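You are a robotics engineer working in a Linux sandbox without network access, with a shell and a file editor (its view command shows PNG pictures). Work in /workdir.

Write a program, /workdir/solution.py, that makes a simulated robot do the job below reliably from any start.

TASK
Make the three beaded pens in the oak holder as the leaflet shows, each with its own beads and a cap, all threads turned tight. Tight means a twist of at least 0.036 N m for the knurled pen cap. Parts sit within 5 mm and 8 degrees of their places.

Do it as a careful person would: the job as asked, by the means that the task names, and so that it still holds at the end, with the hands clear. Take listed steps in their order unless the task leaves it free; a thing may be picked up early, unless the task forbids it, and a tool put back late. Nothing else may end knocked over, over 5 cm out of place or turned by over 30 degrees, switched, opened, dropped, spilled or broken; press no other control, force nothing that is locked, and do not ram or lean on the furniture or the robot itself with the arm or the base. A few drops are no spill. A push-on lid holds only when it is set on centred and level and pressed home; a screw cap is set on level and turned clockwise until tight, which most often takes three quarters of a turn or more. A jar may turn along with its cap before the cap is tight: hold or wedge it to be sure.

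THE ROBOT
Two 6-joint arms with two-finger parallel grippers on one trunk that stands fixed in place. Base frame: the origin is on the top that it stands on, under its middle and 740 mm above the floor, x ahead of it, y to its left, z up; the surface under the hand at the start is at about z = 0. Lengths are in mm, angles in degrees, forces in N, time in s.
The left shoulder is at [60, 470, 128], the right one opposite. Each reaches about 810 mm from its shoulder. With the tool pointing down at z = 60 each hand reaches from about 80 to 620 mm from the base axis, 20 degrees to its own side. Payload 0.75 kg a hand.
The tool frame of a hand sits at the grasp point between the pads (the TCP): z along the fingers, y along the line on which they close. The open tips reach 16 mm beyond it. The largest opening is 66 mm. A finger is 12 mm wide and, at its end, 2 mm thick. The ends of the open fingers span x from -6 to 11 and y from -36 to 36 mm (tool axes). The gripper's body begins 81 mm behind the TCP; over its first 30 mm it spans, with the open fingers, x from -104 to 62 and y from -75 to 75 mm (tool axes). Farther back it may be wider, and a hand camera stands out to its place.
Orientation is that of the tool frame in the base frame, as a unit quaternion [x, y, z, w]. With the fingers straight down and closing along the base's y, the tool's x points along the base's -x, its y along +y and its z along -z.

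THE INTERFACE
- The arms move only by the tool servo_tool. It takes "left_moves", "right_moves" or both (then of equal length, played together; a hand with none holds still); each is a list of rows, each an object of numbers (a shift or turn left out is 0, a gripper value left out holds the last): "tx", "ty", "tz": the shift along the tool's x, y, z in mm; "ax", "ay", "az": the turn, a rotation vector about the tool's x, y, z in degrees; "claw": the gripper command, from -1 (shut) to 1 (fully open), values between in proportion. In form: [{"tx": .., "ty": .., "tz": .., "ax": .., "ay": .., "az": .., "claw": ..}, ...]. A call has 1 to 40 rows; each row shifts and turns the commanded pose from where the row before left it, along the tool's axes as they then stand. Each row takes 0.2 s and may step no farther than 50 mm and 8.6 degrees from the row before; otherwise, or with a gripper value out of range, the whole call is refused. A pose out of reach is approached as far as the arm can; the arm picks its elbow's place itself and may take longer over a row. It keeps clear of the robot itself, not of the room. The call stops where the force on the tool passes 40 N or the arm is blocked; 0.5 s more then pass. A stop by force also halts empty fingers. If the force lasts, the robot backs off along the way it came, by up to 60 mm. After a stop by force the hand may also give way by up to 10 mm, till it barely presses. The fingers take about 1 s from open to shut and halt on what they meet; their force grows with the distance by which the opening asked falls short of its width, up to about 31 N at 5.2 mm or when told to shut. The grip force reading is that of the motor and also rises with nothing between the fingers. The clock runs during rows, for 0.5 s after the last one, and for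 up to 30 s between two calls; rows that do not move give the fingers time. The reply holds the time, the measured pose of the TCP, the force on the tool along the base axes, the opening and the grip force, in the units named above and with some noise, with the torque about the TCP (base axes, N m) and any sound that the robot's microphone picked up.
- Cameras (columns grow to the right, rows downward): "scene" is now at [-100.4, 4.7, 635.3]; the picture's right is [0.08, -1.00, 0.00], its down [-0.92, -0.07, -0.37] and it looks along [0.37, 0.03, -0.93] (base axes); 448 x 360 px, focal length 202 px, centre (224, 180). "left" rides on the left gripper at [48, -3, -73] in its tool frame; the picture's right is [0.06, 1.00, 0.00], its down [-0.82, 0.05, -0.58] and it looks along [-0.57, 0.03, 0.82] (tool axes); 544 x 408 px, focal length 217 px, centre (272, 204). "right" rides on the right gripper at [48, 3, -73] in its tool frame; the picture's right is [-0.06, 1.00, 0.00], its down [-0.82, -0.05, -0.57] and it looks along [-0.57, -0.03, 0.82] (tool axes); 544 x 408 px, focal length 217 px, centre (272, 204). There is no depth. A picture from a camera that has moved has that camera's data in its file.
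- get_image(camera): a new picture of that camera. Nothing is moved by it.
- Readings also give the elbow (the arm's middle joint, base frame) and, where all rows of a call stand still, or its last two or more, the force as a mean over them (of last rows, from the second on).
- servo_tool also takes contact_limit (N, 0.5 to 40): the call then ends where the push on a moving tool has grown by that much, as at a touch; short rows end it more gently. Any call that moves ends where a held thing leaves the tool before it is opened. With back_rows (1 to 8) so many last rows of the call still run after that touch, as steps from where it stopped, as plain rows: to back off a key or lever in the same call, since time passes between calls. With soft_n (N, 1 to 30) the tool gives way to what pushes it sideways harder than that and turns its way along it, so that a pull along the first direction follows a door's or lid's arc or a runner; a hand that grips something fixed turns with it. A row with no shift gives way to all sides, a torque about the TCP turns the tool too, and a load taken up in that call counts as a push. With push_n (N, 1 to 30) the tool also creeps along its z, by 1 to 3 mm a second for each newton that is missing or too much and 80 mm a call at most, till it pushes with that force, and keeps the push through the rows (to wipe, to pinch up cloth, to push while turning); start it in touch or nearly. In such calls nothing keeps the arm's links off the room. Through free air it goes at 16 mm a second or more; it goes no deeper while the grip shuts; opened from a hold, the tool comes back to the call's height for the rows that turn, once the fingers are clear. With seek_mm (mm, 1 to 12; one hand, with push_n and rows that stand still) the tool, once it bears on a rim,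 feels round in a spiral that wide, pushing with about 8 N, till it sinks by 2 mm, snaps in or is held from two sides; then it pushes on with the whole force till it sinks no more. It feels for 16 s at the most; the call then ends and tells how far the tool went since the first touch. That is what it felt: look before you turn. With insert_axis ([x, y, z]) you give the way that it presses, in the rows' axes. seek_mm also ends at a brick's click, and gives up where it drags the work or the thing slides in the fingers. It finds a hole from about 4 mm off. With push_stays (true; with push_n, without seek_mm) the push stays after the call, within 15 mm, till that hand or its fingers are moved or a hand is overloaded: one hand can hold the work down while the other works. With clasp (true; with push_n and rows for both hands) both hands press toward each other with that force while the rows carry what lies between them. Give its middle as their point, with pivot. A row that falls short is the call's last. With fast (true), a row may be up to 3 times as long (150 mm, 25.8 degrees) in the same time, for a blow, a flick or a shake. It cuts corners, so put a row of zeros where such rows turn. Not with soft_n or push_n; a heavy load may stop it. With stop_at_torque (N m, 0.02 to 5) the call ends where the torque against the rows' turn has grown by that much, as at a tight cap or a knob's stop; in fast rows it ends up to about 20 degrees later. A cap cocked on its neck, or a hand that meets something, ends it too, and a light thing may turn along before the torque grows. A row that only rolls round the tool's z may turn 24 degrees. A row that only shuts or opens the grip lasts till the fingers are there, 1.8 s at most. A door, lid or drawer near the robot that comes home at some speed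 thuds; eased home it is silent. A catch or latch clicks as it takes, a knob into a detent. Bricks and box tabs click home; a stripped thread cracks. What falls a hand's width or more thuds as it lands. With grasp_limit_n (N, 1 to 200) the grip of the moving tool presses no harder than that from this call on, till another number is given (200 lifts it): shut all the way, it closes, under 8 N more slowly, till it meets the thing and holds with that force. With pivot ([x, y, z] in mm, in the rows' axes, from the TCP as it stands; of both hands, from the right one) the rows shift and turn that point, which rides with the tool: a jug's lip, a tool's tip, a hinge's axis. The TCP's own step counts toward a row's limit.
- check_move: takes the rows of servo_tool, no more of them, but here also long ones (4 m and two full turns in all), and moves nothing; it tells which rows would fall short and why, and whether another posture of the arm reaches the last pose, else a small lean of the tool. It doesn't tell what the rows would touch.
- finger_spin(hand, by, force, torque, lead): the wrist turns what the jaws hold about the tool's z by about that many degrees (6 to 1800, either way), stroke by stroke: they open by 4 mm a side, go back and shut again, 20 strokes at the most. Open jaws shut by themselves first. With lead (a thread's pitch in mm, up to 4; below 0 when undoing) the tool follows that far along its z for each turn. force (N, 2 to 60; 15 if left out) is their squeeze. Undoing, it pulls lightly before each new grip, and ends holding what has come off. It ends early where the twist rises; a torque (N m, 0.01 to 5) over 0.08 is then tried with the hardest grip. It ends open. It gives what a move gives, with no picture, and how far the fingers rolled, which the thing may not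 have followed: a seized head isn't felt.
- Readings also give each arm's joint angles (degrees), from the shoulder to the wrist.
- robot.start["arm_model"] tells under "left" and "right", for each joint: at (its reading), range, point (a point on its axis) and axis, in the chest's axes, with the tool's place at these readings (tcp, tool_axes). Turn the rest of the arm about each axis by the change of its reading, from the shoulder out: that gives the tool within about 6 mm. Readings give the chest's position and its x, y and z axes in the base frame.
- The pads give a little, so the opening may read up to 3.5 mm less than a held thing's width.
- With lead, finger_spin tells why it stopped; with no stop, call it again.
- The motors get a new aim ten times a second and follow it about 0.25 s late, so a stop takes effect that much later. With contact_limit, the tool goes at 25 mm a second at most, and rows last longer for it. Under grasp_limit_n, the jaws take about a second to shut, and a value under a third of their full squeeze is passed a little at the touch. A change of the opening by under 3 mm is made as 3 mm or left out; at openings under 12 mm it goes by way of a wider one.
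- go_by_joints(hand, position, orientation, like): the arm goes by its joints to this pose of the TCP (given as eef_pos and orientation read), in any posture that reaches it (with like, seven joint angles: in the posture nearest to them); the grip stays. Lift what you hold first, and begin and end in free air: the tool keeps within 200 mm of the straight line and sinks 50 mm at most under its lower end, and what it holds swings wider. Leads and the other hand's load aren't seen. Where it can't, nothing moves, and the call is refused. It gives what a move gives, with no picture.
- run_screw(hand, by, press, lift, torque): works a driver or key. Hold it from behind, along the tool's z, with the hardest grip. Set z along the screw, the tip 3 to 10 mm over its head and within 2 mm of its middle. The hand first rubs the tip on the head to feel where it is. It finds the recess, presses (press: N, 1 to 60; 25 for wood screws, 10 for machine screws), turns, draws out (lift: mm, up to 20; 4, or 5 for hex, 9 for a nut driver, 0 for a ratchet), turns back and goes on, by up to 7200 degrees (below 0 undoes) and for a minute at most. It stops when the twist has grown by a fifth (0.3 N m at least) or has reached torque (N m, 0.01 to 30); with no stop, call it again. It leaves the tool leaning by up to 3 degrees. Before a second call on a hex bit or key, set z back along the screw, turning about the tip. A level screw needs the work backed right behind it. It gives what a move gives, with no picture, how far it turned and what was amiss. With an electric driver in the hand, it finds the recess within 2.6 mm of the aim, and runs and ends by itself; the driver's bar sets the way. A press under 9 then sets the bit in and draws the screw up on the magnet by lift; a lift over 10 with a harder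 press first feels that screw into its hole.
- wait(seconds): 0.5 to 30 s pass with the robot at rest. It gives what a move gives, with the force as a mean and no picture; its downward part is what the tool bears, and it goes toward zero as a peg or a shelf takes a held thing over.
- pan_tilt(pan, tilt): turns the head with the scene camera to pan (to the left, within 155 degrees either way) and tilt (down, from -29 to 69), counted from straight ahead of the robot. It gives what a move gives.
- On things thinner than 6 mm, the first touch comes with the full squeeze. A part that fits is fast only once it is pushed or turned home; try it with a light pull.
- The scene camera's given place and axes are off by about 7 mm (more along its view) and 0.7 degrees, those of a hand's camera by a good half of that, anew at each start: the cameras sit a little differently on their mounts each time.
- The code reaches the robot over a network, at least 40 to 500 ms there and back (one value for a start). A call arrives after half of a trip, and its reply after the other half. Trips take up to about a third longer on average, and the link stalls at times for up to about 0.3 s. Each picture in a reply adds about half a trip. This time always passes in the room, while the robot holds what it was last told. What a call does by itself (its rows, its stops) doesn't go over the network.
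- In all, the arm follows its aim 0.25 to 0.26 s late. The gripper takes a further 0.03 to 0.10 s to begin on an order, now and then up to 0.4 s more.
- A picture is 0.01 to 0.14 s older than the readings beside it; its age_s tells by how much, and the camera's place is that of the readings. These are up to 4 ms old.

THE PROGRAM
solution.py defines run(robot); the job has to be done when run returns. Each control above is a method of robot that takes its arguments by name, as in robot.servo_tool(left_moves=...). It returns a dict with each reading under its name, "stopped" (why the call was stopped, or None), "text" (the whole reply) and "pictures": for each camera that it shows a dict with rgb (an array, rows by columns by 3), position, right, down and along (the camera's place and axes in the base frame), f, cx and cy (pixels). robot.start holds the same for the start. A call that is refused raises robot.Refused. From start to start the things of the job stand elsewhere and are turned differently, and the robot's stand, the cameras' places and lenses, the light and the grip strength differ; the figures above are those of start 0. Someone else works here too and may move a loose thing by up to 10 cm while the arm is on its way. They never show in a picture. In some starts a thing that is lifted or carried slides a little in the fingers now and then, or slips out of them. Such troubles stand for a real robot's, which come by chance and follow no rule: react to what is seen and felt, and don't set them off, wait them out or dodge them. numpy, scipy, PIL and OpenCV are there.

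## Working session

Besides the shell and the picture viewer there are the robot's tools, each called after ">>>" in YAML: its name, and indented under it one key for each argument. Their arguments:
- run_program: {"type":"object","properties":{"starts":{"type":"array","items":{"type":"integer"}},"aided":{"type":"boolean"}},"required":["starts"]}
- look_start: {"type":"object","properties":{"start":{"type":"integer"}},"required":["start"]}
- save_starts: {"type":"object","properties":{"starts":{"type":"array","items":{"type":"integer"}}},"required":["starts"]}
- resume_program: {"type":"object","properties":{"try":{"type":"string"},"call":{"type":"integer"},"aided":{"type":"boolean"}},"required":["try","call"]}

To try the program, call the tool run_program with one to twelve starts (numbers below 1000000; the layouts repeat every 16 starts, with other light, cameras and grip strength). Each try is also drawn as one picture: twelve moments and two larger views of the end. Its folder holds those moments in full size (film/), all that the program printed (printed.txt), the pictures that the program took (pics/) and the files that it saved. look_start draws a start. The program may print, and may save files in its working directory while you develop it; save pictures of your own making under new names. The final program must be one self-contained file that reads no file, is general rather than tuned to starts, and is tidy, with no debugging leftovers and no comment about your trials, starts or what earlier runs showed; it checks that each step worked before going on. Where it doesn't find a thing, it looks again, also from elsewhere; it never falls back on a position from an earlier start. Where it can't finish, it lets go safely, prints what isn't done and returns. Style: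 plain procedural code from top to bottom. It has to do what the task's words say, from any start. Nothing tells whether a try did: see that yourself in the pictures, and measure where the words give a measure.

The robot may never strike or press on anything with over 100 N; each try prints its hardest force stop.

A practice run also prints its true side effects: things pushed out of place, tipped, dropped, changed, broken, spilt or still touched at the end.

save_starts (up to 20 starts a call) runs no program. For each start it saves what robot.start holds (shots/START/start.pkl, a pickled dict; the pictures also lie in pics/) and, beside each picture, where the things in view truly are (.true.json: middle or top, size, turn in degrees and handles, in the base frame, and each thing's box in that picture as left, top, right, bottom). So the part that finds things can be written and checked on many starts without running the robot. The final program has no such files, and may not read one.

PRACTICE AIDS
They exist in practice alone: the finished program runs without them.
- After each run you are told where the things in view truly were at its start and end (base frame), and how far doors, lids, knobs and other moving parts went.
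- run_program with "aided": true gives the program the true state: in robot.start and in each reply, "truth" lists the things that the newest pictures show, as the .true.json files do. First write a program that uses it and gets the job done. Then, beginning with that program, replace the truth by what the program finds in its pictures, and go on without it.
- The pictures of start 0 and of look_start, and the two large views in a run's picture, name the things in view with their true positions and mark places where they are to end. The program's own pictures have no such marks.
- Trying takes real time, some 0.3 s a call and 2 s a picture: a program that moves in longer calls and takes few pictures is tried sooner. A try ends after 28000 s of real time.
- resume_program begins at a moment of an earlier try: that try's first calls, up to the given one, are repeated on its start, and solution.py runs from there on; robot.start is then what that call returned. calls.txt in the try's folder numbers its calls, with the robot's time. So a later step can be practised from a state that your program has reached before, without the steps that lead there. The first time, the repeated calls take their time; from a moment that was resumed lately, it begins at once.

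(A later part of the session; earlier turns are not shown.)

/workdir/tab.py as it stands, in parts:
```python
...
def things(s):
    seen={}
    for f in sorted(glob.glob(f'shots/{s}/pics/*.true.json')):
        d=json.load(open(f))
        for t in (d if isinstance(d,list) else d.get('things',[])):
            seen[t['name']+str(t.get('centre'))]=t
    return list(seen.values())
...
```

```bash
cd /workdir && cat src/h_thread.py src/i_caps.py src/j_run.py src/dev_log.py exp.py build.py
```

```text
# ---------------------------------------------------------------- threading

RUN_UP = np.array([1.5, -2, -1.5, 1.5, 1.5, 1.5])
HOVER = 7  # how far over a rod's tip a part is lined up


def in_hand(kind, views):
    """The centre of the held part in the tool's frame, where it lies midway between the fingers."""
    centres = []
    for view in views:
        place, axes = view['tool']
        near = place + axes @ HELD
        part = fit_part([view], kind, near, 6, [near[2]], [rot_z(heading(axes[:, 1]))])
        centres.append((part['centre'] - place) @ axes)
        out('   in hand', centres[-1], part['clear'], part['colour'])  #DEV
    return np.median(centres, 0) * [1, 0, 1]


def on_rod(views, colour, kind, layer):
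    """The pose that fits a part best at a layer on the rod of a pen."""
    centre = socket(colour) + (COLLAR + 9 + 16 * layer) * UP
    return fit_part(views, kind, centre, 4, [centre[2]], upright(kind))


def rod_tip(views, colour):
    """The place of the tip of a pen in the holder, or None. Where little of the rod is bare, the top bead tells where to look."""
    beads = STATE['done'][colour]
    if len(beads) < len(DESIGN[colour]):
        tip, score = find_rod(views, socket(colour) + ROD_TIP * UP, 5)
        out('rod', tip - socket(colour), score)  #DEV
        return tip if score > 1.1 else None
    bead = on_rod(views, colour, beads[-1], len(beads) - 1)
    tip, score = find_rod(views, np.r_[bead['centre'][:2], ROD_TIP], .8, 4)
    out('top bead', bead['centre'] - socket(colour), bead['clear'], bead['colour'], 'rod', tip - socket(colour), score, err(colour + ' pen', tip))  #DEV
    return tip if fits(bead) else None


def dip(hand, goal, depth):
    """Come precisely to joint angles, then go down by the shoulder alone, in short steps, by a depth or till the hand stalls."""
    eased = arrive(hand, goal, RUN_UP, .4, 4) + FRICTION * np.sign(RUN_UP) * [.7, 0, .7, .7, .7, .7]
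    top = true_pose(hand, goal)[0]
    lever = norm((top - SHOULDER[hand])[:2])
    for asked in np.arange(8, depth + 12, 4):
        follow(hand, [eased + [0, np.degrees((asked - back) / lever), 0, 0, 0, 0] for back in (4, 2, 0)])
        sunk = top[2] - pose(hand)[0][2]
        out('   dip', asked, sunk, pose(hand)[0] - top)  #DEV
        if sunk > depth or asked - sunk > 6:
            break
    return sunk


def bring_onto_rod(hand, kind, colour):
    """Bring the held part onto the rod of a pen. A cap goes on by only 3 mm, so its rim is first set on the tip to feel that height."""
    up = STATE[hand]['up']
    lean, rim = heading([-up[2], up[0]]), -np.inf
    options = [(0, grip_axes(yaw, lean)) for yaw in YAWS]
    for attempt in range(12):
        tip = socket(colour) + ROD_TIP * UP
        axes = choose(hand, tip, [spot_at(lean, -5), spot_at(lean, 30, 0, -10)] + rod_spots(lean), options, 32, [colour + ' pen'])
        tag('rod %s %s' % (colour, kind))  #DEV
        views = rod_views(hand, tip, axes, lean)
        check_grip(hand, SHAPES[kind])
        tip = rod_tip(views, colour)
        if tip is None:
            find_holder(hand)
            continue
        aside = 4.5 * (kind == 'cap' and (attempt % 4 == 0 or rim < 0))
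        sunk = dip(hand, viewpoint(hand, tip + (HOVER + 8) * UP, axes, in_hand(kind, views) + [0, aside, 0]), HOVER + 9)
        height = pose(hand)[0][2]
        rim = max(rim, height)
        out('peck', kind, 'yaw', heading(axes[:, 0]), 'lean', lean, 'aside', aside, 'sunk', sunk, 'height', height, 'below rim', rim - height)  #DEV
        tag('peck ' + kind); look(hand); out('     truth', tshow(colour + ' pen'), err(kind, pose(hand)[0] + pose(hand)[1] @ HELD))  #DEV
        if 2 < rim - height < 4.5 if kind == 'cap' else sunk > HOVER + 9:
            return
        rise(hand, 16)
    raise Trouble('the %s part does not go onto the rod' % kind)


def put_on(colour, kind):
    """Put a bead or a cap on the rod of a pen."""
    hand = fetch(kind, socket(colour) + 165 * UP)
    bring_onto_rod(hand, kind, colour)
    let_go(hand, 28)


def is_on(colour, kind):
    """Look whether a bead or a cap is the top one on the rod of a pen."""
    tag('is on ' + kind)  #DEV
    part = on_rod(inspect(colour), colour, kind, len(STATE['done'][colour]))
    out('THREADED', kind, part['clear'], part['colour'], part['centre'] - socket(colour), err(kind, part['centre']))  #DEV
    if fits(part):
        STATE['done'][colour].append(kind)
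    return fits(part)


# ---------------------------------------------------------------- tightening the caps

CAP_HEIGHT, BARREL_HEIGHT = 147, 67  # where the two hands take hold of a pen in the holder
CAP_GRIP = np.array([2., 0, 11.5])  # where the middle of a cap is turned, in the tool's frame
THREAD = 1080  # degrees from set on to tight


def note_hand(hand, q):
    """Note a hand as being in the way of the other one."""
    place, axes = true_pose(hand, q)
    for k, point in enumerate(place + outline(hand, 10)[::2] @ axes.T):
        block(('hand', k), point, point[2], 10)


def unnote_hand():
    STATE['blocks'] = {name: box for name, box in STATE['blocks'].items() if name[0] != 'hand'}


def plan_hold(hand, colour):
    """Joint angles on the way on which a hand reaches for a pen's barrel from the side, its camera low and facing the beads."""
    barrel, spots = socket(colour) + BARREL_HEIGHT * UP, [HELD + [0, 0, back] for back in (50, 30, 12, 0)]
    options = [(abs(lean + 67) / 4, grip_axes(yaw, lean)) for yaw in YAWS for lean in (-60, -67, -74)]
    axes = choose(hand, barrel, spots, options, 32, [colour + ' pen'])
    return [viewpoint(hand, barrel, axes, spot) for spot in spots]


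def plan_stroke(hand, colour):
    """The hand's axes along the clockwise stroke about a cap that is longest, up to 100 degrees, and most upright."""
    plans = []
    for lean in (0, 8, -8, 15, -15, 22, -22, 29, -29):
        turns = [grip_axes(-yaw, lean) for yaw in YAWS]
        postures = [viewpoint(hand, socket(colour) + CAP_HEIGHT * UP, axes, CAP_GRIP) for axes in turns]
        slack = np.array([min(leeway(q), clearances(hand, [q], 32, [colour + ' pen']).min() - 3) for q in postures])
        for first, count in grid(range(len(YAWS)), range(5, 12)).astype(int):
            stroke = np.arange(first, first + count) % len(YAWS)
            if slack[stroke].min() > 4:
                plans.append((5 * count - abs(lean) + 2 * min(slack[stroke].min(), 14), -len(plans), [turns[k] for k in stroke]))
    if not plans:
        raise NoWay('the %s hand has no room to turn the cap of the %s pen' % (hand, colour))
    return max(plans)[2]


def plan_hands(colour):
    """Which hand turns a cap and by what stroke, and which holds the pen and by what way."""
    for hand, other in (HANDS, HANDS[::-1])[::SIDE[nearer(socket(colour))]]:
        try:
            way = plan_hold(other, colour)
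            note_hand(other, way[-1])
            return hand, plan_stroke(hand, colour), other, way
        except NoWay:
            continue
        finally:
            unnote_hand()
    raise NoWay('the two hands have no room at the %s pen' % colour)


def find_cap(hand, colour):
    """The place of the middle of the cap on a pen."""
    tip = socket(colour) + ROD_TIP * UP
    axes = choose(hand, tip, rod_spots(LEAN), [(0, grip_axes(yaw, LEAN)) for yaw in YAWS], 32)
    tag('find cap')  #DEV
    cap = on_rod(rod_views(hand, tip, axes, LEAN, 32), colour, 'cap', len(DESIGN[colour]))
    out('cap', cap['centre'] - socket(colour), cap['clear'], cap['colour'], err('cap', cap['centre']))  #DEV
    if not fits(cap):
        raise Trouble('the cap of the %s pen is not there' % colour)
    return np.r_[cap['centre'][:2], CAP_HEIGHT]


def turn_cap(hand, stroke, other, colour):
    """Turn a cap stroke by stroke, till the pen turns along in the other hand."""
    cap, angle = find_cap(hand, colour), 10 * (len(stroke) - 1)
    way = [viewpoint(hand, cap, axes, CAP_GRIP) for axes in stroke]
    above = viewpoint(hand, cap + 14 * UP, stroke[0], CAP_GRIP)
    travel(hand, viewpoint(hand, cap + 25 * UP, stroke[0], CAP_GRIP), 32)
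    for turned in range(angle, THREAD + 4 * angle, angle):
        arrive(hand, way[0], above - way[0] + [.4, 0, 0, 0, 0, 0], 1.2)
        set_jaws(hand, 0)
        check_grip(hand, 'cap')
        check_grip(other, 'pen')
        tag('stroke %s %d' % (colour, turned)); look(other)  #DEV
        place, axes = pose(hand)
        drive(hand, [viewpoint(hand, cap, axes, (cap - place) @ pose(hand)[1] * [1, 0, 1]) for axes in stroke[1:]])
        out('stroke', turned, 'spot', (cap - place) @ axes, (cap - pose(hand)[0]) @ pose(hand)[1], opening(hand), opening(other), [t[1:] for t in tshow(colour + ' pen') + tshow('cap') + tshow('holder') if norm(mine(t[1])[:2] - cap[:2]) < 9 or 'holder' in t[0]], STATE['reply'][hand + '_torque'][2], STATE['reply'][other + '_torque'][2])  #DEV
        set_jaws(hand, 32)
        drive(hand, way[-2::-1])


def tighten(colour):
    """Hold a pen's barrel with one hand, and turn its cap tight with the other."""
    find_holder(use(STATE['busy'] or nearer(socket(colour))))
    hand, stroke, other, way = plan_hands(colour)
    out('plan', hand, 'lean', heading([-stroke[0][2, 2], stroke[0][2, 0]]), 'yaw', heading(stroke[0][:, 0]), len(stroke), other, way[-1])  #DEV
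    travel(use(other), way[0], 32)
    drive(other, way[1:3])
    arrive(other, way[-1], way[2] - way[-1] + [.4, 0, 0, 0, 0, 0], .8)
    try:
        set_jaws(other, 0)
        check_grip(other, 'pen')
        note_hand(other, way[-1])
        turn_cap(hand, stroke, other, colour)
    finally:
        let_go(hand, 30)
        park(hand)
        unnote_hand()
        set_jaws(other, 32)
        drive(other, way[2::-1])


# ---------------------------------------------------------------- the job

def free_hands():
    """Put back what the hands hold, open them and go up."""
    for hand in HANDS:
        try:
            if STATE[hand]['origin'] and opening(hand) > 5:
                rise(hand, 30)
                put_down(hand, *STATE[hand]['origin'])
        except Trouble as trouble:
            print(trouble)
        if opening(hand) < 25:
            let_go(hand, 30)


def persist(act, check, *names):
    """Do a step until a look shows that it has worked."""
    for attempt in range(6):
        try:
            if attempt:
                survey()
            act(*names)
        except Trouble as trouble:
            print(trouble)
            out('TROUBLE', trouble)  #DEV
        try:
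            free_hands()
            if check(*names):
                return
        except Trouble as trouble:
            print(trouble)
            out('TROUBLE in check', trouble)  #DEV
    raise Trouble('gave up after six tries')


import pickle
np.set_printoptions(precision=2, suppress=True, linewidth=250)
LOG = []
def out(*a):
    print('%6.1f' % STATE['reply']['time_s'], *[round(float(x), 2) if isinstance(x, (float, np.floating)) else x for x in a], file=open('out.txt', 'a'))
def slim(r): return {k: v for k, v in r.items() if k not in ('pictures', 'truth', 'arm_model', 'text')}
def log_move(hand, aims, last):
    r = STATE['reply']
    if last: LOG.append(dict(kind='move', h=hand, aim=aims[-1], r=slim(r)))
    extra = [l for l in r['text'].split('\n') if not l.startswith(('time_s', 'left_', 'right_', 'chest', 'head')) and 'joints allow' not in l and not l.startswith(('hardest', 'stops so'))]
    if extra: out('   text:', ' | '.join(extra)[:300])
def log_drive(hand, path, way):
    LOG[-1].update(path=np.array(path[-6:]), way=way, sag=STATE[hand]['sag'], q=read_joints(hand))
def log_pic(camera, reply):
    import sys, copy
    f = sys._getframe(2); names = []
    while f and len(names) < 4: names.append(f.f_code.co_name); f = f.f_back
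    LOG.append(dict(kind='pic', h=camera, pic=reply['pictures'][camera], truth=reply.get('truth'), tag=STATE.get('tag', ''), by=[n for n in names if n != 'look'], r=slim(STATE['reply']),
                    arm=copy.deepcopy(STATE.get(camera)), holder=STATE.get('holder')))
    if reply.get('truth') is not None:
        STATE['truth'] = reply['truth']
def tag(t): STATE['tag'] = t
def truth(name):
    return [t for t in STATE.get('truth', []) if name in t['name']]
def tshow(name):
    return [(t['name'], t['centre'], t['yaw'], t['tilt']) for t in truth(name)]
def mine(p):
    if 'H' not in STATE:
        STATE['H'] = [t for e in LOG if e['kind'] == 'pic' and e['tag'] == 'cal' for t in e['truth'] if 'holder' in t['name']][-1]; STATE['h0'] = STATE['holder']
    t = STATE['H']; h = STATE['h0']
    return np.r_[h[:2], 0] + rot_z(wrap(h[2] - t['yaw'])) @ (np.array(p) - [*t['centre'][:2], 0])
def err(name, p):
    T = [t for t in STATE.get('truth') or [] if (t['name'].startswith(name) and (name.endswith('pen') or t['name'].endswith('bead'))) or (name == 'cap' and t['name'].endswith('cap'))]
    if not T: return '-'
    t = min(T, key=lambda t: norm(mine(t['centre']) - p))
    return 'err', p - mine(t['centre']), t['tilt']
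def save():
    for e in LOG:
        if e['kind'] == 'pic' and 'rgb' in e['pic']:
            e['pic'] = dict(e['pic']); e['png'] = cv2.imencode('.png', e['pic'].pop('rgb'))[1].tobytes()
    pickle.dump(LOG, open('log.pkl', 'wb'))




def run(robot):
    begin(robot); tag('cal')
    calibrate(); mine([0,0,0])
    survey()
    for colour in DESIGN:
        persist(insert_pen, pen_is_in, colour)
    for layer in range(3):
        for colour in DESIGN:
            persist(put_on, is_on, colour, DESIGN[colour][layer])
    for colour in DESIGN:
        persist(put_on, is_on, colour, 'cap')
        tighten(colour)
    park(STATE['busy'])
import sys,re,glob
# build.py final | build.py dev [exp.py]
mode=sys.argv[1]
src=''.join(open(f).read() for f in sorted(glob.glob('src/[a-z]_*.py')))
if mode=='final':
    src='\n'.join(l for l in src.split('\n') if not l.rstrip().endswith('#DEV'))
    open('solution.py','w').write(src.rstrip()+'\n')
else:
    src+=open('src/dev_log.py').read()
    open('devlib.py','w').write(src)
    if len(sys.argv)>2: src+=open(sys.argv[2]).read()
    src+='''

run_ = run
def run(robot):
    import time; t0 = time.time(); c0 = time.process_time()
    try: run_(robot)
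    except Exception:
        import traceback; out(traceback.format_exc()); print(traceback.format_exc()[-600:])
    finally:
        out('real', time.time() - t0, 'cpu', time.process_time() - c0, 'pics', sum(e['kind'] == 'pic' for e in LOG), 'moves', sum(e['kind'] == 'move' for e in LOG)); save()
'''
    open('solution.py','w').write(src)
compile(open('solution.py').read(),'solution.py','exec')
```

```bash
cd /workdir && cat t16.py t18.py dev.py v.py mock.py tab.py; ls runs | tail -20; ls runs/030_start13 | head; ls tmp | head -50
```

```text
import sys
from dev import *
import devlib as L
ims=[]
for run in sys.argv[1:]:
    P=pics(run,'survey'); P=[e for e in P if e['r']['time_s']<P[0]['r']['time_s']+90]
    V=[view_of(L,e) for e in P]
    tot=np.zeros((464,960,3),np.float32); cnt=np.zeros((464,960),np.float32)
    for v in V:
        px=L.project(v,L.FIELD+2*L.UP); w=L.sample(v['free'],px)*(L.norm(L.FIELD-v['place'])<1.45*v['place'][2])
        tot+=L.sample(v['image'],px)*w[...,None]; cnt+=w
    im=tot/np.maximum(cnt,.01)[...,None]
    np.save(f'tmp/mosaic_{run}.npy',np.dstack([im,cnt]))
    ims.append((im[::-1,::-1,::-1].clip(0,1.2)*210).astype(np.uint8))
mont([cv2.resize(i,None,fx=.8,fy=.8,interpolation=cv2.INTER_AREA) for i in ims],'tmp/m.png',2)
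from dev import *
import devlib as L
ims=[]
for run in runs(30):
    P=[e for e in pics(run) if e['tag'].startswith('rod') and e['tag'].endswith('cap')]
    groups=[P[k:k+3] for k in range(0,len(P),3)]
    n=0
    for G in groups:
        if len(G)<3: continue
        V=[view_of(L,e) for e in G]
        if not 12<V[0]['opening']<13.6: continue
        n+=1
        if n>(4 if run.endswith(('0','t3')) else 8): break
        up=G[0]['arm']['up']; lean=L.heading([-up[2],up[0]]); A=L.grip_axes(0,lean)
        xs=np.arange(-8,8.1,.25); curves=[]
        for v in V:
            t=L.in_tool(v); t=dict(t,place=A@t['place'],axes=A@t['axes'])
            layer=np.dstack([L.changes(v['image'],.9),v['free']]); C=A@L.HELD+xs[:,None]*[1,0,0]
            rim,nor=L.silhouette(t,L.CORNERS['cap'],C.mean(0)); val=L.sample(layer,L.project(t,C)[:,None]+rim)
            w=val[...,3]
            curves.append((np.sqrt(L.edge_strength(val,nor).clip(0,.16)/.1)*w).sum(1)/np.maximum(w.sum(1),20))
        c=np.mean(curves,0); k=c.argmax(); far=np.abs(xs-xs[k])>2
        print(run,G[0]['r']['time_s'],'each',[float(xs[u.argmax()]) for u in curves],'joint',xs[k],round(float(c[k]),2),'second',xs[far][c[far].argmax()],round(float(c[far].max()),2))
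        e=G[1]; im=bgr(e,.8); s=5; ctr=L.project(t,A@L.HELD); x0,y0=(ctr-35).astype(int)
        im=cv2.resize(im[y0:y0+70,x0:x0+70],None,fx=s*.6,fy=s*.6,interpolation=cv2.INTER_CUBIC)
        for p in L.project(t,C[k])+rim: cv2.circle(im,tuple(((p+.5-[x0,y0])*3).astype(int)),1,(0,255,0),-1)
        im=im[::-1,::-1].copy(); cv2.putText(im,f"{run[9:]} {e['r']['time_s']:.0f}",(2,12),0,.45,(0,255,255)); ims.append(im)
mont(ims,'tmp/m.png',7)
import pickle, cv2, numpy as np, glob
from mont import mont
np.set_printoptions(precision=2,suppress=True,linewidth=220)
def load(run): return pickle.load(open(f'runs/{run}/log.pkl','rb'))
def rgb(e): return e['pic']['rgb'] if 'rgb' in e['pic'] else cv2.imdecode(np.frombuffer(e['png'],np.uint8),1)
def pics(run,tag=None,h=None): return [e for e in load(run) if e['kind']=='pic' and (tag is None or e['tag'].startswith(tag)) and (h is None or e['h']==h)]
def bgr(e,g=1.): return (255*(rgb(e)/255.)**g).astype(np.uint8)[...,::-1].copy()
def runs(n): return sorted([p.split('/')[1] for p in glob.glob(f'runs/{n:03d}_*/log.pkl')],key=lambda s:int(s.split('start')[1]))
def view_of(L,e,cal=True):
    """L = devlib module"""
    L.STATE['reply']=e['r']
    if e['h']!='scene': L.STATE[e['h']]=dict(e['arm'])
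    v=L.as_view(e['h'],dict(e['pic'],rgb=rgb(e)))
    if e['h']=='scene': return dict(v,image=v['image']/L.whitest([v['image']]),free=L.unhidden(v))
    if not cal: return v
    v=L.placed(v)
    return dict(v,image=v['image']/L.STATE[e['h']]['white'],free=L.unhidden(v))
import sys
from dev import *
import argparse
a=argparse.ArgumentParser(); a.add_argument('run'); a.add_argument('-t',nargs='*'); a.add_argument('-H'); a.add_argument('-c',type=int,default=3); a.add_argument('-s',type=float,default=1); a.add_argument('-k',type=int,nargs=4); a.add_argument('-i',type=int,nargs='*'); a.add_argument('-g',type=float,default=1.); a.add_argument('-n',type=int,nargs=2)
a=a.parse_args()
P=[(i,e) for i,e in enumerate(pics(a.run)) if (not a.t or any(e['tag'].startswith(t) for t in a.t)) and (not a.H or e['h']==a.H) and (not a.i or i in a.i)]
if a.n: P=P[a.n[0]:a.n[1]]
ims=[]
for i,e in P:
    im=bgr(e,a.g)
    if e['h']!='scene': im=im[::-1,::-1].copy()
    if a.k: im=im[a.k[1]:a.k[3],a.k[0]:a.k[2]]
    im=cv2.resize(im,None,fx=a.s,fy=a.s,interpolation=cv2.INTER_CUBIC)
    cv2.putText(im,f"{i} {e['h'][0]} {e['tag']}",(2,12),0,.45,(0,255,255)); ims.append(im)
mont(ims,'tmp/m.png',a.c)
"""kinematic stand-in for catching slips of the pen: calibration is skipped"""
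import pickle, numpy as np, importlib, sys
from scipy.spatial.transform import Rotation as Ro
from tab import things
class Robot:
    def __init__(s,L,n):
        s.L=L; s.start=pickle.load(open(f'shots/{n}/start.pkl','rb')); s.r=dict(s.start); s.T=things(n); s.P={}
        for h in L.HANDS: s.P[h]=[np.array(s.r[h+'_eef_pos']),Ro.from_quat(s.r[h+'_orientation']).as_matrix()]
    def read(s,h):
        L=s.L; a=L.inverse(h,*s.P[h]); a=a-np.array([0,-.2,-.4,0,-.2,0])+[0,np.sin(np.radians(a[1]+11)),0,0,0,0]
        s.q[h]=np.clip(s.q.get(h,a),a-L.FRICTION,a+L.FRICTION); return L.forward(h,s.q[h])
    q={}
    def rep(s):
        for h in s.L.HANDS:
            p,R=s.read(h); s.r[h+'_eef_pos']=p; s.r[h+'_orientation']=Ro.from_matrix(R).as_quat()
        return dict(s.r,text='time_s')
    def go_by_joints(s,hand,position,orientation,like=None): s.P[hand]=[np.array(position),Ro.from_quat(orientation).as_matrix()]; return s.rep()
    def pan_tilt(s,**k): return s.rep()
    def servo_tool(s,**k):
        for h in s.L.HANDS:
            for w in k.get(h+'_moves',[]):
                t=np.array([w['tx'],w['ty'],w['tz']]); a=np.array([w['ax'],w['ay'],w['az']]); assert np.linalg.norm(t)<=50 and (np.linalg.norm(a)<=8.6 or np.abs(np.r_[t,a[:2]]).max()<1e-5),w
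                s.P[h]=[s.P[h][0]+s.P[h][1]@t,s.P[h][1]@s.L.turn(a)]; s.r['time_s']+=.2; s.read(h)
                if 'claw' in w: s.r[h+'_opening']=33*(w['claw']+1)
        return s.rep()
    def get_image(s,camera):
        p=dict(s.start['pictures'][camera])
        if camera!='scene':
            P,R=s.read(camera); m=s.L.MOUNT[camera]; A=R@m[1]; p.update(position=P+R@m[0],right=A[:,0],down=A[:,1],along=A[:,2])
        return dict(pictures={camera:p},truth=s.T)
import os
SHOW=os.environ.get('SHOW','tight,TROUBLE').split(',')
def go(n):
    import solution as L; importlib.reload(L); r=Robot(L,n); H=[t for t in r.T if 'holder' in t['name']][0]
    def adjust(views,holder):
        for h in L.HANDS: L.STATE[h].update(white=np.float32([200,200,200]),spread=np.zeros(3))
        return np.array([*H['centre'][:2],H['yaw']]),.4,100
    def T(kind): return [t for t in r.T if (t['name'].startswith(kind) and t['name'].endswith('bead')) or (kind=='cap' and t['name'].endswith('cap'))]
    pens={t['name'].split()[0]:np.array([*t['centre'][:2],0.]) for t in r.T if t['name'].endswith('pen blank')}
    for k,c in enumerate(L.DESIGN): pens.setdefault(c,np.array([380.,200+60*k,0]))
    def barrel_shows(views,c,places): return np.exp(-L.norm(places[:,:2]-pens[c][:2])/20)
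    dips=[]
    def dip(hand,goal,depth,orig=L.dip):
        dips.append(1); s=orig(hand,goal,depth); h=L.pose(hand)[0][2]
        if L.STATE.get('tag')=='rod '+L.STATE['tag'].split()[1]+' cap':
            L.drive(hand,[L.joints_for(hand,L.true_pose(hand,goal)[0]-(7+3*(len(dips)%2))*L.UP,L.true_pose(hand,goal)[1])]*3)
        return s
    L.dip=dip
    def note_parts(views):
        L.STATE['parts']={k:[np.array(t['centre'],float) for t in T(k)] or [np.array([300.,-250,16])] for k in L.SHAPES}
        L.STATE['parts']['cap']=[np.array(t['centre'],float) for t in T('cap')]+[np.array([250.,250+40*k,16]) for k in range(3)]
        L.STATE['felt']=np.c_[L.FIELD[::4,::4].reshape(-1,3),np.ones(116*240)]
        for k,P in L.STATE['parts'].items():
            for p in P[:3]: L.note_part(p)
    def examine(hand,kind,near,orig=L.examine):
        part=orig(hand,kind,near); t=[t for t in T(kind) if L.norm(t['centre']-near)<3]
        if t:
            t=t[0]; part['axes']=L.rot_z(t['yaw'])
            if t['tilt'] not in (0,180) and not t.get('up'):
                t['up']=1; part['up']=L.rot_z(t['yaw']-90*(kind!='cap'))@L.rot_y(min(t['tilt'],180-t['tilt']))[:,2]; L.lying_hole(hand,part,[])
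        return part
    L.barrel_shows=barrel_shows; L.note_parts=note_parts; L.examine=examine; L.fit_holder=lambda v,h:(L.STATE['holder'],60); L.spot_holder=lambda v,n,s,y:(np.array([*H['centre'][:2],H['yaw']]),1)
    L.fit_part=lambda views,kind,near,*a:dict(kind=kind,centre=near,axes=np.eye(3),clear=1,colour=1); L.find_hole=lambda *a:(L.UP,.5); L.find_rod=lambda v,n,*a:(n,2)
    L.check_grip=lambda *a:0; L.likeness=lambda im,k:np.ones(im.shape[:2],np.float32); L.log_pic=lambda *a:0; L.mine=lambda p:p; L.crowding=lambda *a:0
    L.adjust=adjust; L.save=lambda:0; L.out=lambda *a:print(*a) if str(a[0]).startswith(tuple(SHOW)) else 0
    L.run(r); print(n,'time',round(r.r['time_s']),{k:len(v) for k,v in L.STATE['done'].items()}); return L
if __name__=='__main__':
    for n in sys.argv[1:]: go(int(n))
import json,glob,numpy as np
def things(s):
    seen={}
    for f in sorted(glob.glob(f'shots/{s}/pics/*.true.json')):
        d=json.load(open(f))
        for t in (d if isinstance(d,list) else d.get('things',[])):
            seen[t['name']+str(t.get('centre'))]=t
    return list(seen.values())
if __name__=='__main__':
  for s in range(16):
    T=things(s)
    H=[t for t in T if 'holder' in t['name']][0]
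    a=np.radians(H['yaw']); c=np.array(H['centre'][:2])
    holes=[c+k*60*np.array([np.cos(a),np.sin(a)]) for k in(-1,0,1)]
    print(s,'H',c,H['yaw'],'dL',[int(np.linalg.norm(p-[60,470])) for p in holes],'dR',[int(np.linalg.norm(p-[60,-470])) for p in holes],
      'odd',[(t['name'].split()[0][:3]+t['name'].split()[1][:1],int(t['tilt'])) for t in T if 'bead' in t['name'] and t['tilt']!=0], 'caps',[(int(t['centre'][0]),int(t['centre'][1]),int(t['centre'][2]),int(t['tilt'])) for t in T if 'cap' in t['name']], len([t for t in T if t['name'].endswith('bead')]))
021_start6
021_start7
022_start0
023_start0
024_start0
025_start0
026_start0
026_start13
027_start0
027_start13
028_start13
029_start13
030_start0
030_start1
030_start13
030_start15
030_start3
030_start4
031_start0
032_start9
calls.txt
film
film.png
log.pkl
out.txt
pics
printed.txt
solution.py
a.png
a_arm_old.py
all.pkl
b.png
blobs.pkl
d.py
m.png
m1.png
m2.png
mockA.txt
mockB.txt
mosaic_030_start0.npy
mosaic_030_start1.npy
mosaic_030_start13.npy
mosaic_030_start15.npy
mosaic_030_start3.npy
mosaic_030_start4.npy
```

View /workdir/start0/pics/000_scene.png

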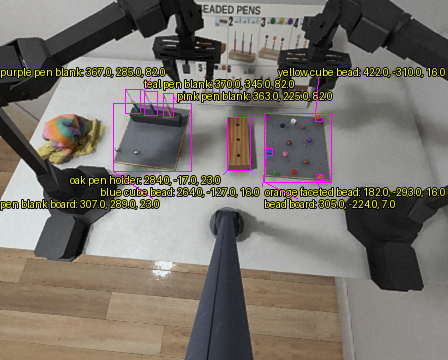

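```bash
cd /workdir && python t16.py 030_start0 030_start1 030_start3 030_start4 030_start13 030_start15 && python - <<'E'
from tab import things
for s in range(16):
    print(s,[(t['name'],t['centre'],t['yaw']) for t in things(s) if 'board' in t['name']])
E
```

```text
0 [('bead board', [305.0, -224.0, 7.0], -90.0), ('pen blank board', [307.0, 289.0, 23.0], -94.0)]
1 [('pen blank board', [319.0, 273.0, 23.0], -94.0)]
2 [('pen blank board', [355.0, 251.0, 23.0], -88.0)]
3 []
4 [('bead board', [345.0, -230.0, 7.0], -90.0), ('pen blank board', [360.0, 265.0, 23.0], -88.0)]
5 [('bead board', [345.0, -280.0, 7.0], -90.0)]
6 [('pen blank board', [345.0, 230.0, 23.0], -90.0), ('bead board', [345.0, -280.0, 7.0], -90.0)]
7 [('bead board', [345.0, -280.0, 7.0], -90.0)]
8 []
9 [('pen blank board', [345.0, 180.0, 23.0], -90.0)]
10 []
11 [('pen blank board', [345.0, 330.0, 23.0], -90.0), ('bead board', [345.0, -180.0, 7.0], -90.0)]
12 []
13 [('bead board', [345.0, -230.0, 7.0], -90.0), ('pen blank board', [345.0, 280.0, 23.0], -90.0)]
14 []
15 [('bead board', [345.0, -180.0, 7.0], -90.0)]
```

View /workdir/tmp/m.png

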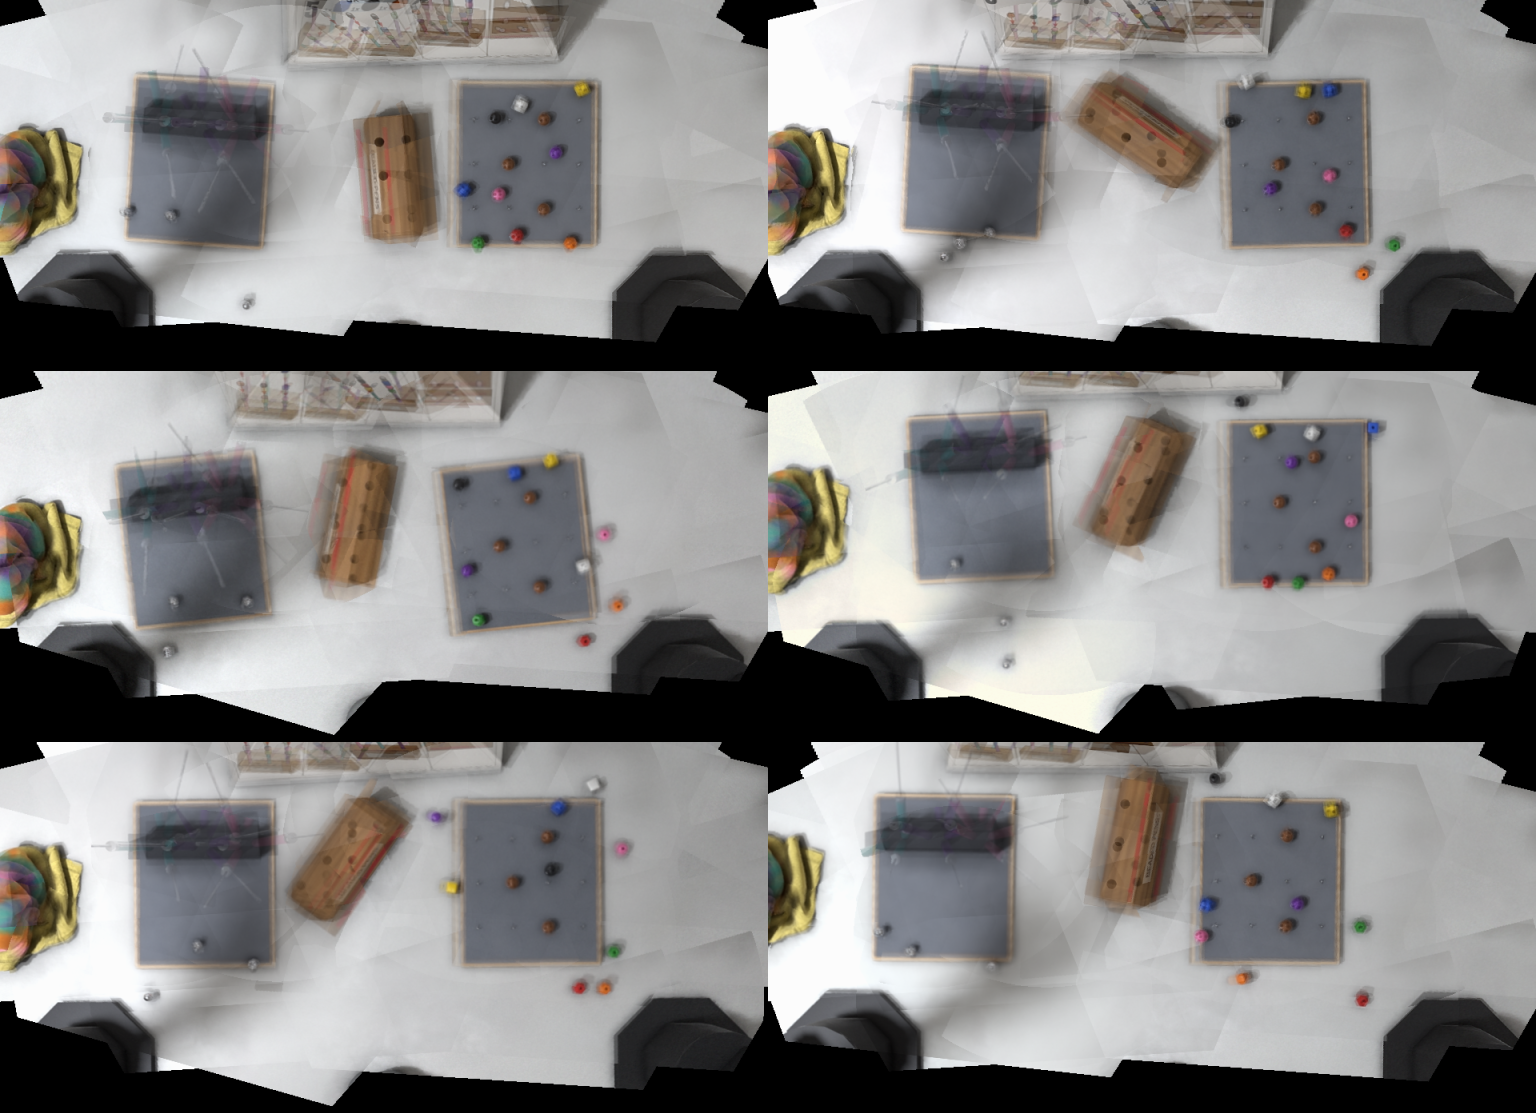

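```bash
cd /workdir && for s in 0 3 13 15; do echo == $s; grep -A3 "examine cap" runs/030_start$s/out.txt | grep -E "examine|hover|grip" | cut -c1-210 | head -14; done; python t18.py
```

```text
== 0
 969.2 examine cap [ 82.   211.55   5.6 ] clear 0.75 colour 1.0 [0.06 0.25 0.97] 0.25 [0. 0. 1.] ('err', array([ 2.06, -1.67, -2.4 ]), 0)
 974.5 hover [ 0.8 -2.2  0. ] 0.93 1.0 grip [  0. 123.  29.]
1154.8 examine cap [228.55 398.15  18.8 ] clear 0.73 colour 0.99 [0.25 0.73 0.64] 0.27 [0. 0. 1.] ('err', array([ 1.06, -0.64,  2.8 ]), 0)
1160.9 hover [0.5 0.6 0. ] 0.92 1.0 grip [  0.  161.8  29. ]
1466.0 examine cap [190.75 365.3   18.8 ] clear 0.88 colour 1.0 [0.44 0.25 0.87] 0.03 [-1.   -0.06  0.  ] ('err', array([-32.65,  -2.5 ,  -1.2 ]), 84)
1473.7 examine cap [223.3  331.35  17.2 ] clear 0.72 colour 0.99 [-0.04 -0.17  0.98] 0.13 [0. 0. 1.] ('err', array([1.01, 0.55, 1.2 ]), 0)
1479.2 hover [-0.1 -0.1  0. ] 0.94 1.0 grip [  0.  438.4  29. ]
1779.3 examine cap [223.   329.85  18.  ] clear 0.8 colour 0.99 [ 0.17 -0.05  0.98] -0.01 [0. 0. 1.] ('err', array([0.71, 0.05, 2.  ]), 0)
1784.5 hover [0.4 0.1 0. ] 0.88 1.0 grip [  0.  140.6  29. ]
2074.3 examine cap [224.7 328.9  17.8] clear 0.75 colour 0.99 [-0.08 -0.25  0.97] 0.08 [0. 0. 1.] ('err', array([0.42, 0.1 , 1.8 ]), 0)
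2077.6 hover [0. 0. 0.] 0.88 1.0 grip [  0.  151.8  29. ]
2364.1 examine cap [190.7  365.45  19.2 ] clear 0.85 colour 1.0 [-0.22  0.73  0.64] -0.0 [-1.   -0.06  0.  ] ('err', array([-32.7 ,  -2.35,  -0.8 ]), 84)
2372.8 examine cap [225.95 329.    17.8 ] clear 0.77 colour 0.99 [ 0.   -0.26  0.97] 0.07 [0. 0. 1.] ('err', array([0.67, 0.21, 1.8 ]), 0)
2376.7 hover [ 0.3 -0.3  0. ] 0.86 1.0 grip [  0.  141.8  29. ]
== 3
 936.3 examine cap [200.1  212.75  19.  ] clear 1.06 colour 1.0 [ 0.12 -0.12  0.98] 0.05 [0. 0. 1.] ('err', array([-1.88, -2.38,  3.  ]), 0)
 939.1 hover [-0.3  0.2  0. ] 1.26 1.0 grip [  0. 219.  29.]
1288.5 examine cap [121.05 336.25  11.4 ] clear 0.7 colour 1.0 [-0.87  0.02  0.5 ] 0.22 [0.98 0.22 0.  ] ('err', array([-2.83, -5.82,  4.4 ]), 90)
1386.2 examine cap [121.85 335.85  14.  ] clear 0.7 colour 1.0 [-0.33 -0.8   0.5 ] 0.23 [0.99 0.17 0.  ] ('err', array([-2.03, -6.22,  7.  ]), 90)
1483.1 examine cap [121.85 335.85  14.  ] clear 0.68 colour 1.0 [-0.46 -0.73  0.5 ] 0.25 [1.   0.08 0.  ] ('err', array([-2.03, -6.22,  7.  ]), 90)
1594.9 examine cap [199.05 325.85  16.6 ] clear 0.74 colour 1.0 [ 0.09 -0.24  0.97] 0.18 [0. 0. 1.] ('err', array([-3.84, -1.28,  0.6 ]), 0)
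1598.2 hover [ 0.5 -0.3  0. ] 0.85 1.0 grip [  0.  118.2  29. ]
== 13
1200.9 examine cap [241.7 290.   18. ] clear 0.98 colour 0.99 [ 0.17 -0.05  0.98] -0.01 [0. 0. 1.] ('err', array([1.03, 0.93, 2.  ]), 0)
1203.8 hover [-0.1 -0.2  0. ] 1.2 1.0 grip [  0. 196.  29.]
1633.2 examine cap [161.25 368.5    9.  ] clear 0.88 colour 1.0 [-0.53  0.47  0.71] 0.47 [0. 0. 1.] ('err', array([1.52, 0.39, 1.  ]), 0)
1636.5 hover [ 2.  -2.9  0. ] 0.92 1.0 grip [  0.  123.4  29. ]
2117.1 examine cap [211.6  203.35  16.4 ] clear 1.04 colour 1.0 [-0.11 -0.13  0.98] 0.33 [0. 0. 1.] ('err', array([-0.1 ,  0.63,  0.4 ]), 0)
2120.2 hover [ 0.5 -0.1  0. ] 1.1 1.0 grip [ 0. 96. 29.]
== 15
 907.2 examine cap [233.05 374.65  18.2 ] clear 0.86 colour 1.0 [ 0.05 -0.34  0.94] 0.1 [0. 0. 1.] ('err', array([4.14, 1.86, 2.2 ]), 0)
 911.8 hover [-0.1  0.   0. ] 0.93 1.0 grip [  0.  119.4  29. ]
1299.5 examine cap [263.2  422.55  19.2 ] clear 0.84 colour 1.0 [-0.12 -0.32  0.94] 0.03 [0. 0. 1.] ('err', array([4.93, 1.98, 3.2 ]), 0)
1302.7 hover [-0.3  0.1  0. ] 1.02 1.0 grip [  0.  108.4  29. ]
1681.4 examine cap [405.1  243.15  50.2 ] clear 0.4 colour 1.0 [-0.5   0.58  0.64] 0.0 [-0.99 -0.15  0.  ] ('err', array([200.13,  -4.81,  42.2 ]), 0)
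1688.4 examine cap [415.45 243.25  50.2 ] clear 0.57 colour 1.0 [-0.06  0.86  0.5 ] 0.01 [-1.   -0.03  0.  ] ('err', array([ 15.16, 218.76, -95.8 ]), 1)
1694.7 examine cap [418.15 409.3   49.8 ] clear 0.4 colour 1.0 [-0.23  0.44  0.87] 0.01 [-0.99  0.1   0.  ] ('err', array([ 17.86, 384.81, -96.2 ]), 1)
1702.2 examine cap [208.15 249.25   6.  ] clear 0.78 colour 0.99 [-0.11 -0.13  0.98] 0.28 [0. 0. 1.] ('err', array([ 3.18,  1.29, -2.  ]), 0)
1706.9 hover [-0.5  0.1  0. ] 1.09 1.0 grip [  0.  359.4  29. ]
030_start0 991.2 each [5.25, 5.0, 5.0] joint 5.0 0.82 second -5.5 0.54
030_start0 1019.3 each [5.5, 5.0, 5.0] joint 5.0 0.76 second -5.5 0.55
030_start0 1172.1 each [7.0, 1.5, 1.5] joint 1.5 0.65 second 7.0 0.62
030_start0 1195.9 each [1.5, 0.5, 6.25] joint 0.5 0.62 second 6.75 0.58
030_start1 1060.2 each [0.5, 0.25, 0.25] joint 0.25 0.81 second 6.0 0.61
030_start1 1080.7 each [0.25, 0.25, 0.25] joint 0.25 0.78 second 6.0 0.68
030_start3 949.5 each [1.25, 1.25, 6.25] joint 1.25 0.72 second 5.75 0.65
030_start3 971.5 each [1.25, 6.0, 6.25] joint 1.25 0.69 second 6.0 0.65
030_start3 1611.9 each [1.25, 6.25, 1.5] joint 1.25 0.73 second 6.5 0.68
030_start3 1633.3 each [6.75, 6.5, 8.0] joint 6.5 0.73 second 1.0 0.65
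030_start13 1219.1 each [-1.0, -0.5, -0.5] joint -0.5 0.72 second 5.0 0.61
030_start13 1246.4 each [-0.25, -0.5, -0.5] joint -0.5 0.74 second 4.75 0.56
030_start13 1649.3 each [4.75, 4.5, 4.75] joint 4.75 0.9 second -7.25 0.62
030_start13 1675.9 each [4.5, 4.25, 4.75] joint 4.5 0.93 second 7.75 0.68
030_start13 1706.8 each [4.75, 4.75, 4.75] joint 4.75 0.95 second 7.75 0.66
030_start13 1730.8 each [5.25, 5.25, 5.25] joint 5.25 0.92 second -7.25 0.59
030_start13 2138.5 each [-0.75, -0.75, -0.25] joint -0.5 0.92 second 5.75 0.64
030_start13 2164.8 each [-0.5, -0.75, -0.25] joint -0.5 0.97 second 6.5 0.64
030_start15 924.5 each [-0.5, -0.5, -0.5] joint -0.5 0.76 second 6.0 0.61
030_start15 950.7 each [-0.25, 6.0, -1.5] joint -0.5 0.71 second 6.0 0.6
030_start15 1316.8 each [-0.25, -0.25, 5.0] joint -0.75 0.67 second 5.5 0.65
030_start15 1337.2 each [-0.25, -0.75, 7.75] joint -0.75 0.66 second 5.5 0.62
030_start15 1718.8 each [1.25, 0.5, 0.5] joint 0.5 0.74 second 6.75 0.55
030_start15 1742.2 each [0.75, 0.25, 0.5] joint 0.5 0.74 second 7.0 0.55
```

View /workdir/tmp/m.png

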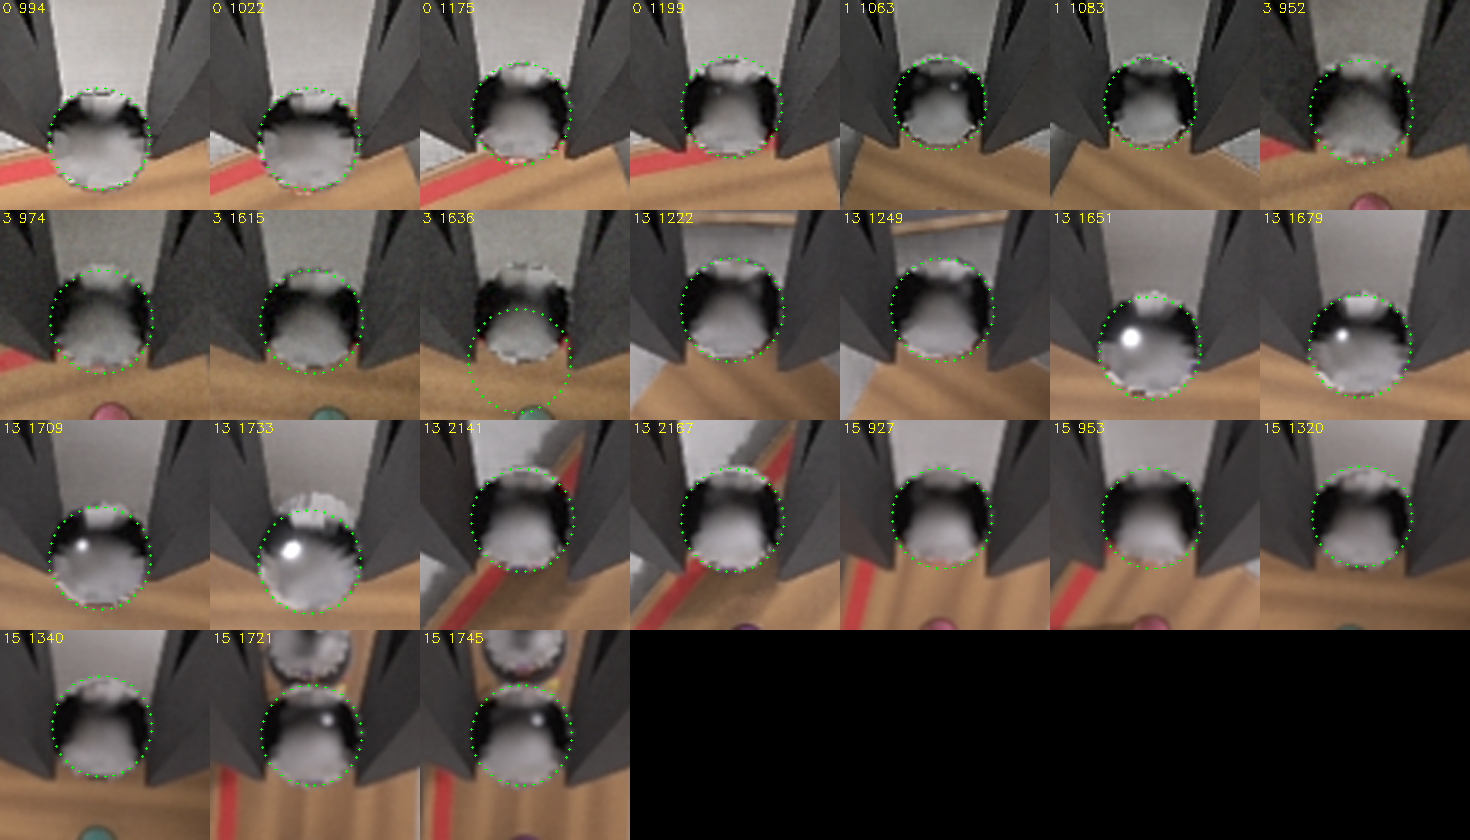

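```bash
cd /workdir && for s in 0 1 3 13 15; do echo == $s; grep -A2 -B1 "peck cap" runs/030_start$s/out.txt | grep -E "peck|dip" | cut -c1-170 | head -28; done
```

```text
== 0
1015.4    dip 16 7.04 [ 1.71 -1.46 -7.04]
1015.4 peck cap yaw -100.0 lean 28.67 aside 4.5 sunk 7.04 height 157.85 below rim 0.0
1043.5    dip 20 11.75 [  0.1   -1.78 -11.75]
1043.5 peck cap yaw -110.0 lean 28.67 aside 0.0 sunk 11.75 height 153.57 below rim 4.28
1192.4    dip 16 9.31 [ 0.97 -2.12 -9.31]
1192.4 peck cap yaw -110.0 lean 28.82 aside 4.5 sunk 9.31 height 155.27 below rim 0.0
1216.4    dip 16 6.56 [ 0.79 -2.18 -6.56]
1216.4 peck cap yaw -100.0 lean 28.82 aside 0.0 sunk 6.56 height 158.36 below rim 0.0
== 1
1077.9    dip 16 6.51 [ 1.68 -1.84 -6.51]
1077.9 peck cap yaw -20.0 lean 28.81 aside 4.5 sunk 6.51 height 158.1 below rim 0.0
1100.2    dip 16 8.69 [ 0.31 -1.25 -8.69]
1100.2 peck cap yaw -10.0 lean 28.81 aside 0.0 sunk 8.69 height 155.81 below rim 2.29
== 3
 968.6    dip 16 7.33 [ 0.04 -2.16 -7.33]
 968.6 peck cap yaw -120.0 lean 28.97 aside 4.5 sunk 7.33 height 156.47 below rim 0.0
 990.6    dip 20 10.11 [  1.12  -1.46 -10.11]
 990.6 peck cap yaw -120.0 lean 28.97 aside 0.0 sunk 10.11 height 154.1 below rim 2.37
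1630.5    dip 12 4.91 [ 1.04 -2.41 -4.91]
1630.5 peck cap yaw -100.0 lean 29.0 aside 4.5 sunk 4.91 height 159.27 below rim 0.0
1651.5    dip 12 5.61 [ 1.59 -1.43 -5.61]
1651.5 peck cap yaw -100.0 lean 29.0 aside 0.0 sunk 5.61 height 158.88 below rim 0.38
== 13
1243.4    dip 16 6.94 [ 1.23 -3.55 -6.94]
1243.4 peck cap yaw -90.0 lean 29.07 aside 4.5 sunk 6.94 height 157.25 below rim 0.0
1266.5    dip 16 9.41 [ 0.41 -1.17 -9.41]
1266.5 peck cap yaw -100.0 lean 29.07 aside 0.0 sunk 9.41 height 154.78 below rim 2.47
1672.9    dip 16 6.37 [ 0.71 -2.7  -6.37]
1672.9 peck cap yaw -130.0 lean 28.62 aside 4.5 sunk 6.37 height 158.15 below rim 0.0
1703.9    dip 20 11.97 [  0.44  -1.09 -11.97]
1703.9 peck cap yaw -120.0 lean 28.62 aside 0.0 sunk 11.97 height 152.66 below rim 5.49
1727.9    dip 20 13.33 [  0.61  -1.88 -13.33]
1727.9 peck cap yaw -120.0 lean 28.62 aside 0.0 sunk 13.33 height 150.9 below rim 7.25
1756.5    dip 16 8.7 [-0.9  -2.45 -8.7 ]
1756.5 peck cap yaw -130.0 lean 28.62 aside 0.0 sunk 8.7 height 155.14 below rim 3.01
2161.9    dip 16 6.96 [ 1.99 -1.17 -6.96]
2161.9 peck cap yaw 0.0 lean 29.02 aside 4.5 sunk 6.96 height 157.24 below rim 0.0
2184.6    dip 16 9.88 [ 1.58 -1.68 -9.88]
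2184.6 peck cap yaw 0.0 lean 29.02 aside 0.0 sunk 9.88 height 154.71 below rim 2.53
== 15
 947.5    dip 16 6.52 [ 2.22 -0.56 -6.52]
 947.5 peck cap yaw 0.0 lean 29.44 aside 4.5 sunk 6.52 height 156.82 below rim 0.0
 971.2    dip 16 9.54 [ 0.4  -0.91 -9.54]
 971.2 peck cap yaw 20.0 lean 29.44 aside 0.0 sunk 9.54 height 154.59 below rim 2.23
1334.3    dip 16 6.62 [-0.47 -2.07 -6.62]
1334.3 peck cap yaw -100.0 lean 29.22 aside 4.5 sunk 6.62 height 157.12 below rim 0.0
1354.6    dip 16 8.73 [ 0.44 -1.75 -8.73]
1354.6 peck cap yaw -100.0 lean 29.22 aside 0.0 sunk 8.73 height 154.64 below rim 2.48
1739.5    dip 16 7.08 [ 2.42 -0.78 -7.08]
1739.5 peck cap yaw -10.0 lean 28.86 aside 4.5 sunk 7.08 height 157.13 below rim 0.0
1766.0    dip 20 10.69 [  2.    -0.61 -10.69]
1766.0 peck cap yaw -10.0 lean 28.86 aside 0.0 sunk 10.69 height 154.63 below rim 2.51
```

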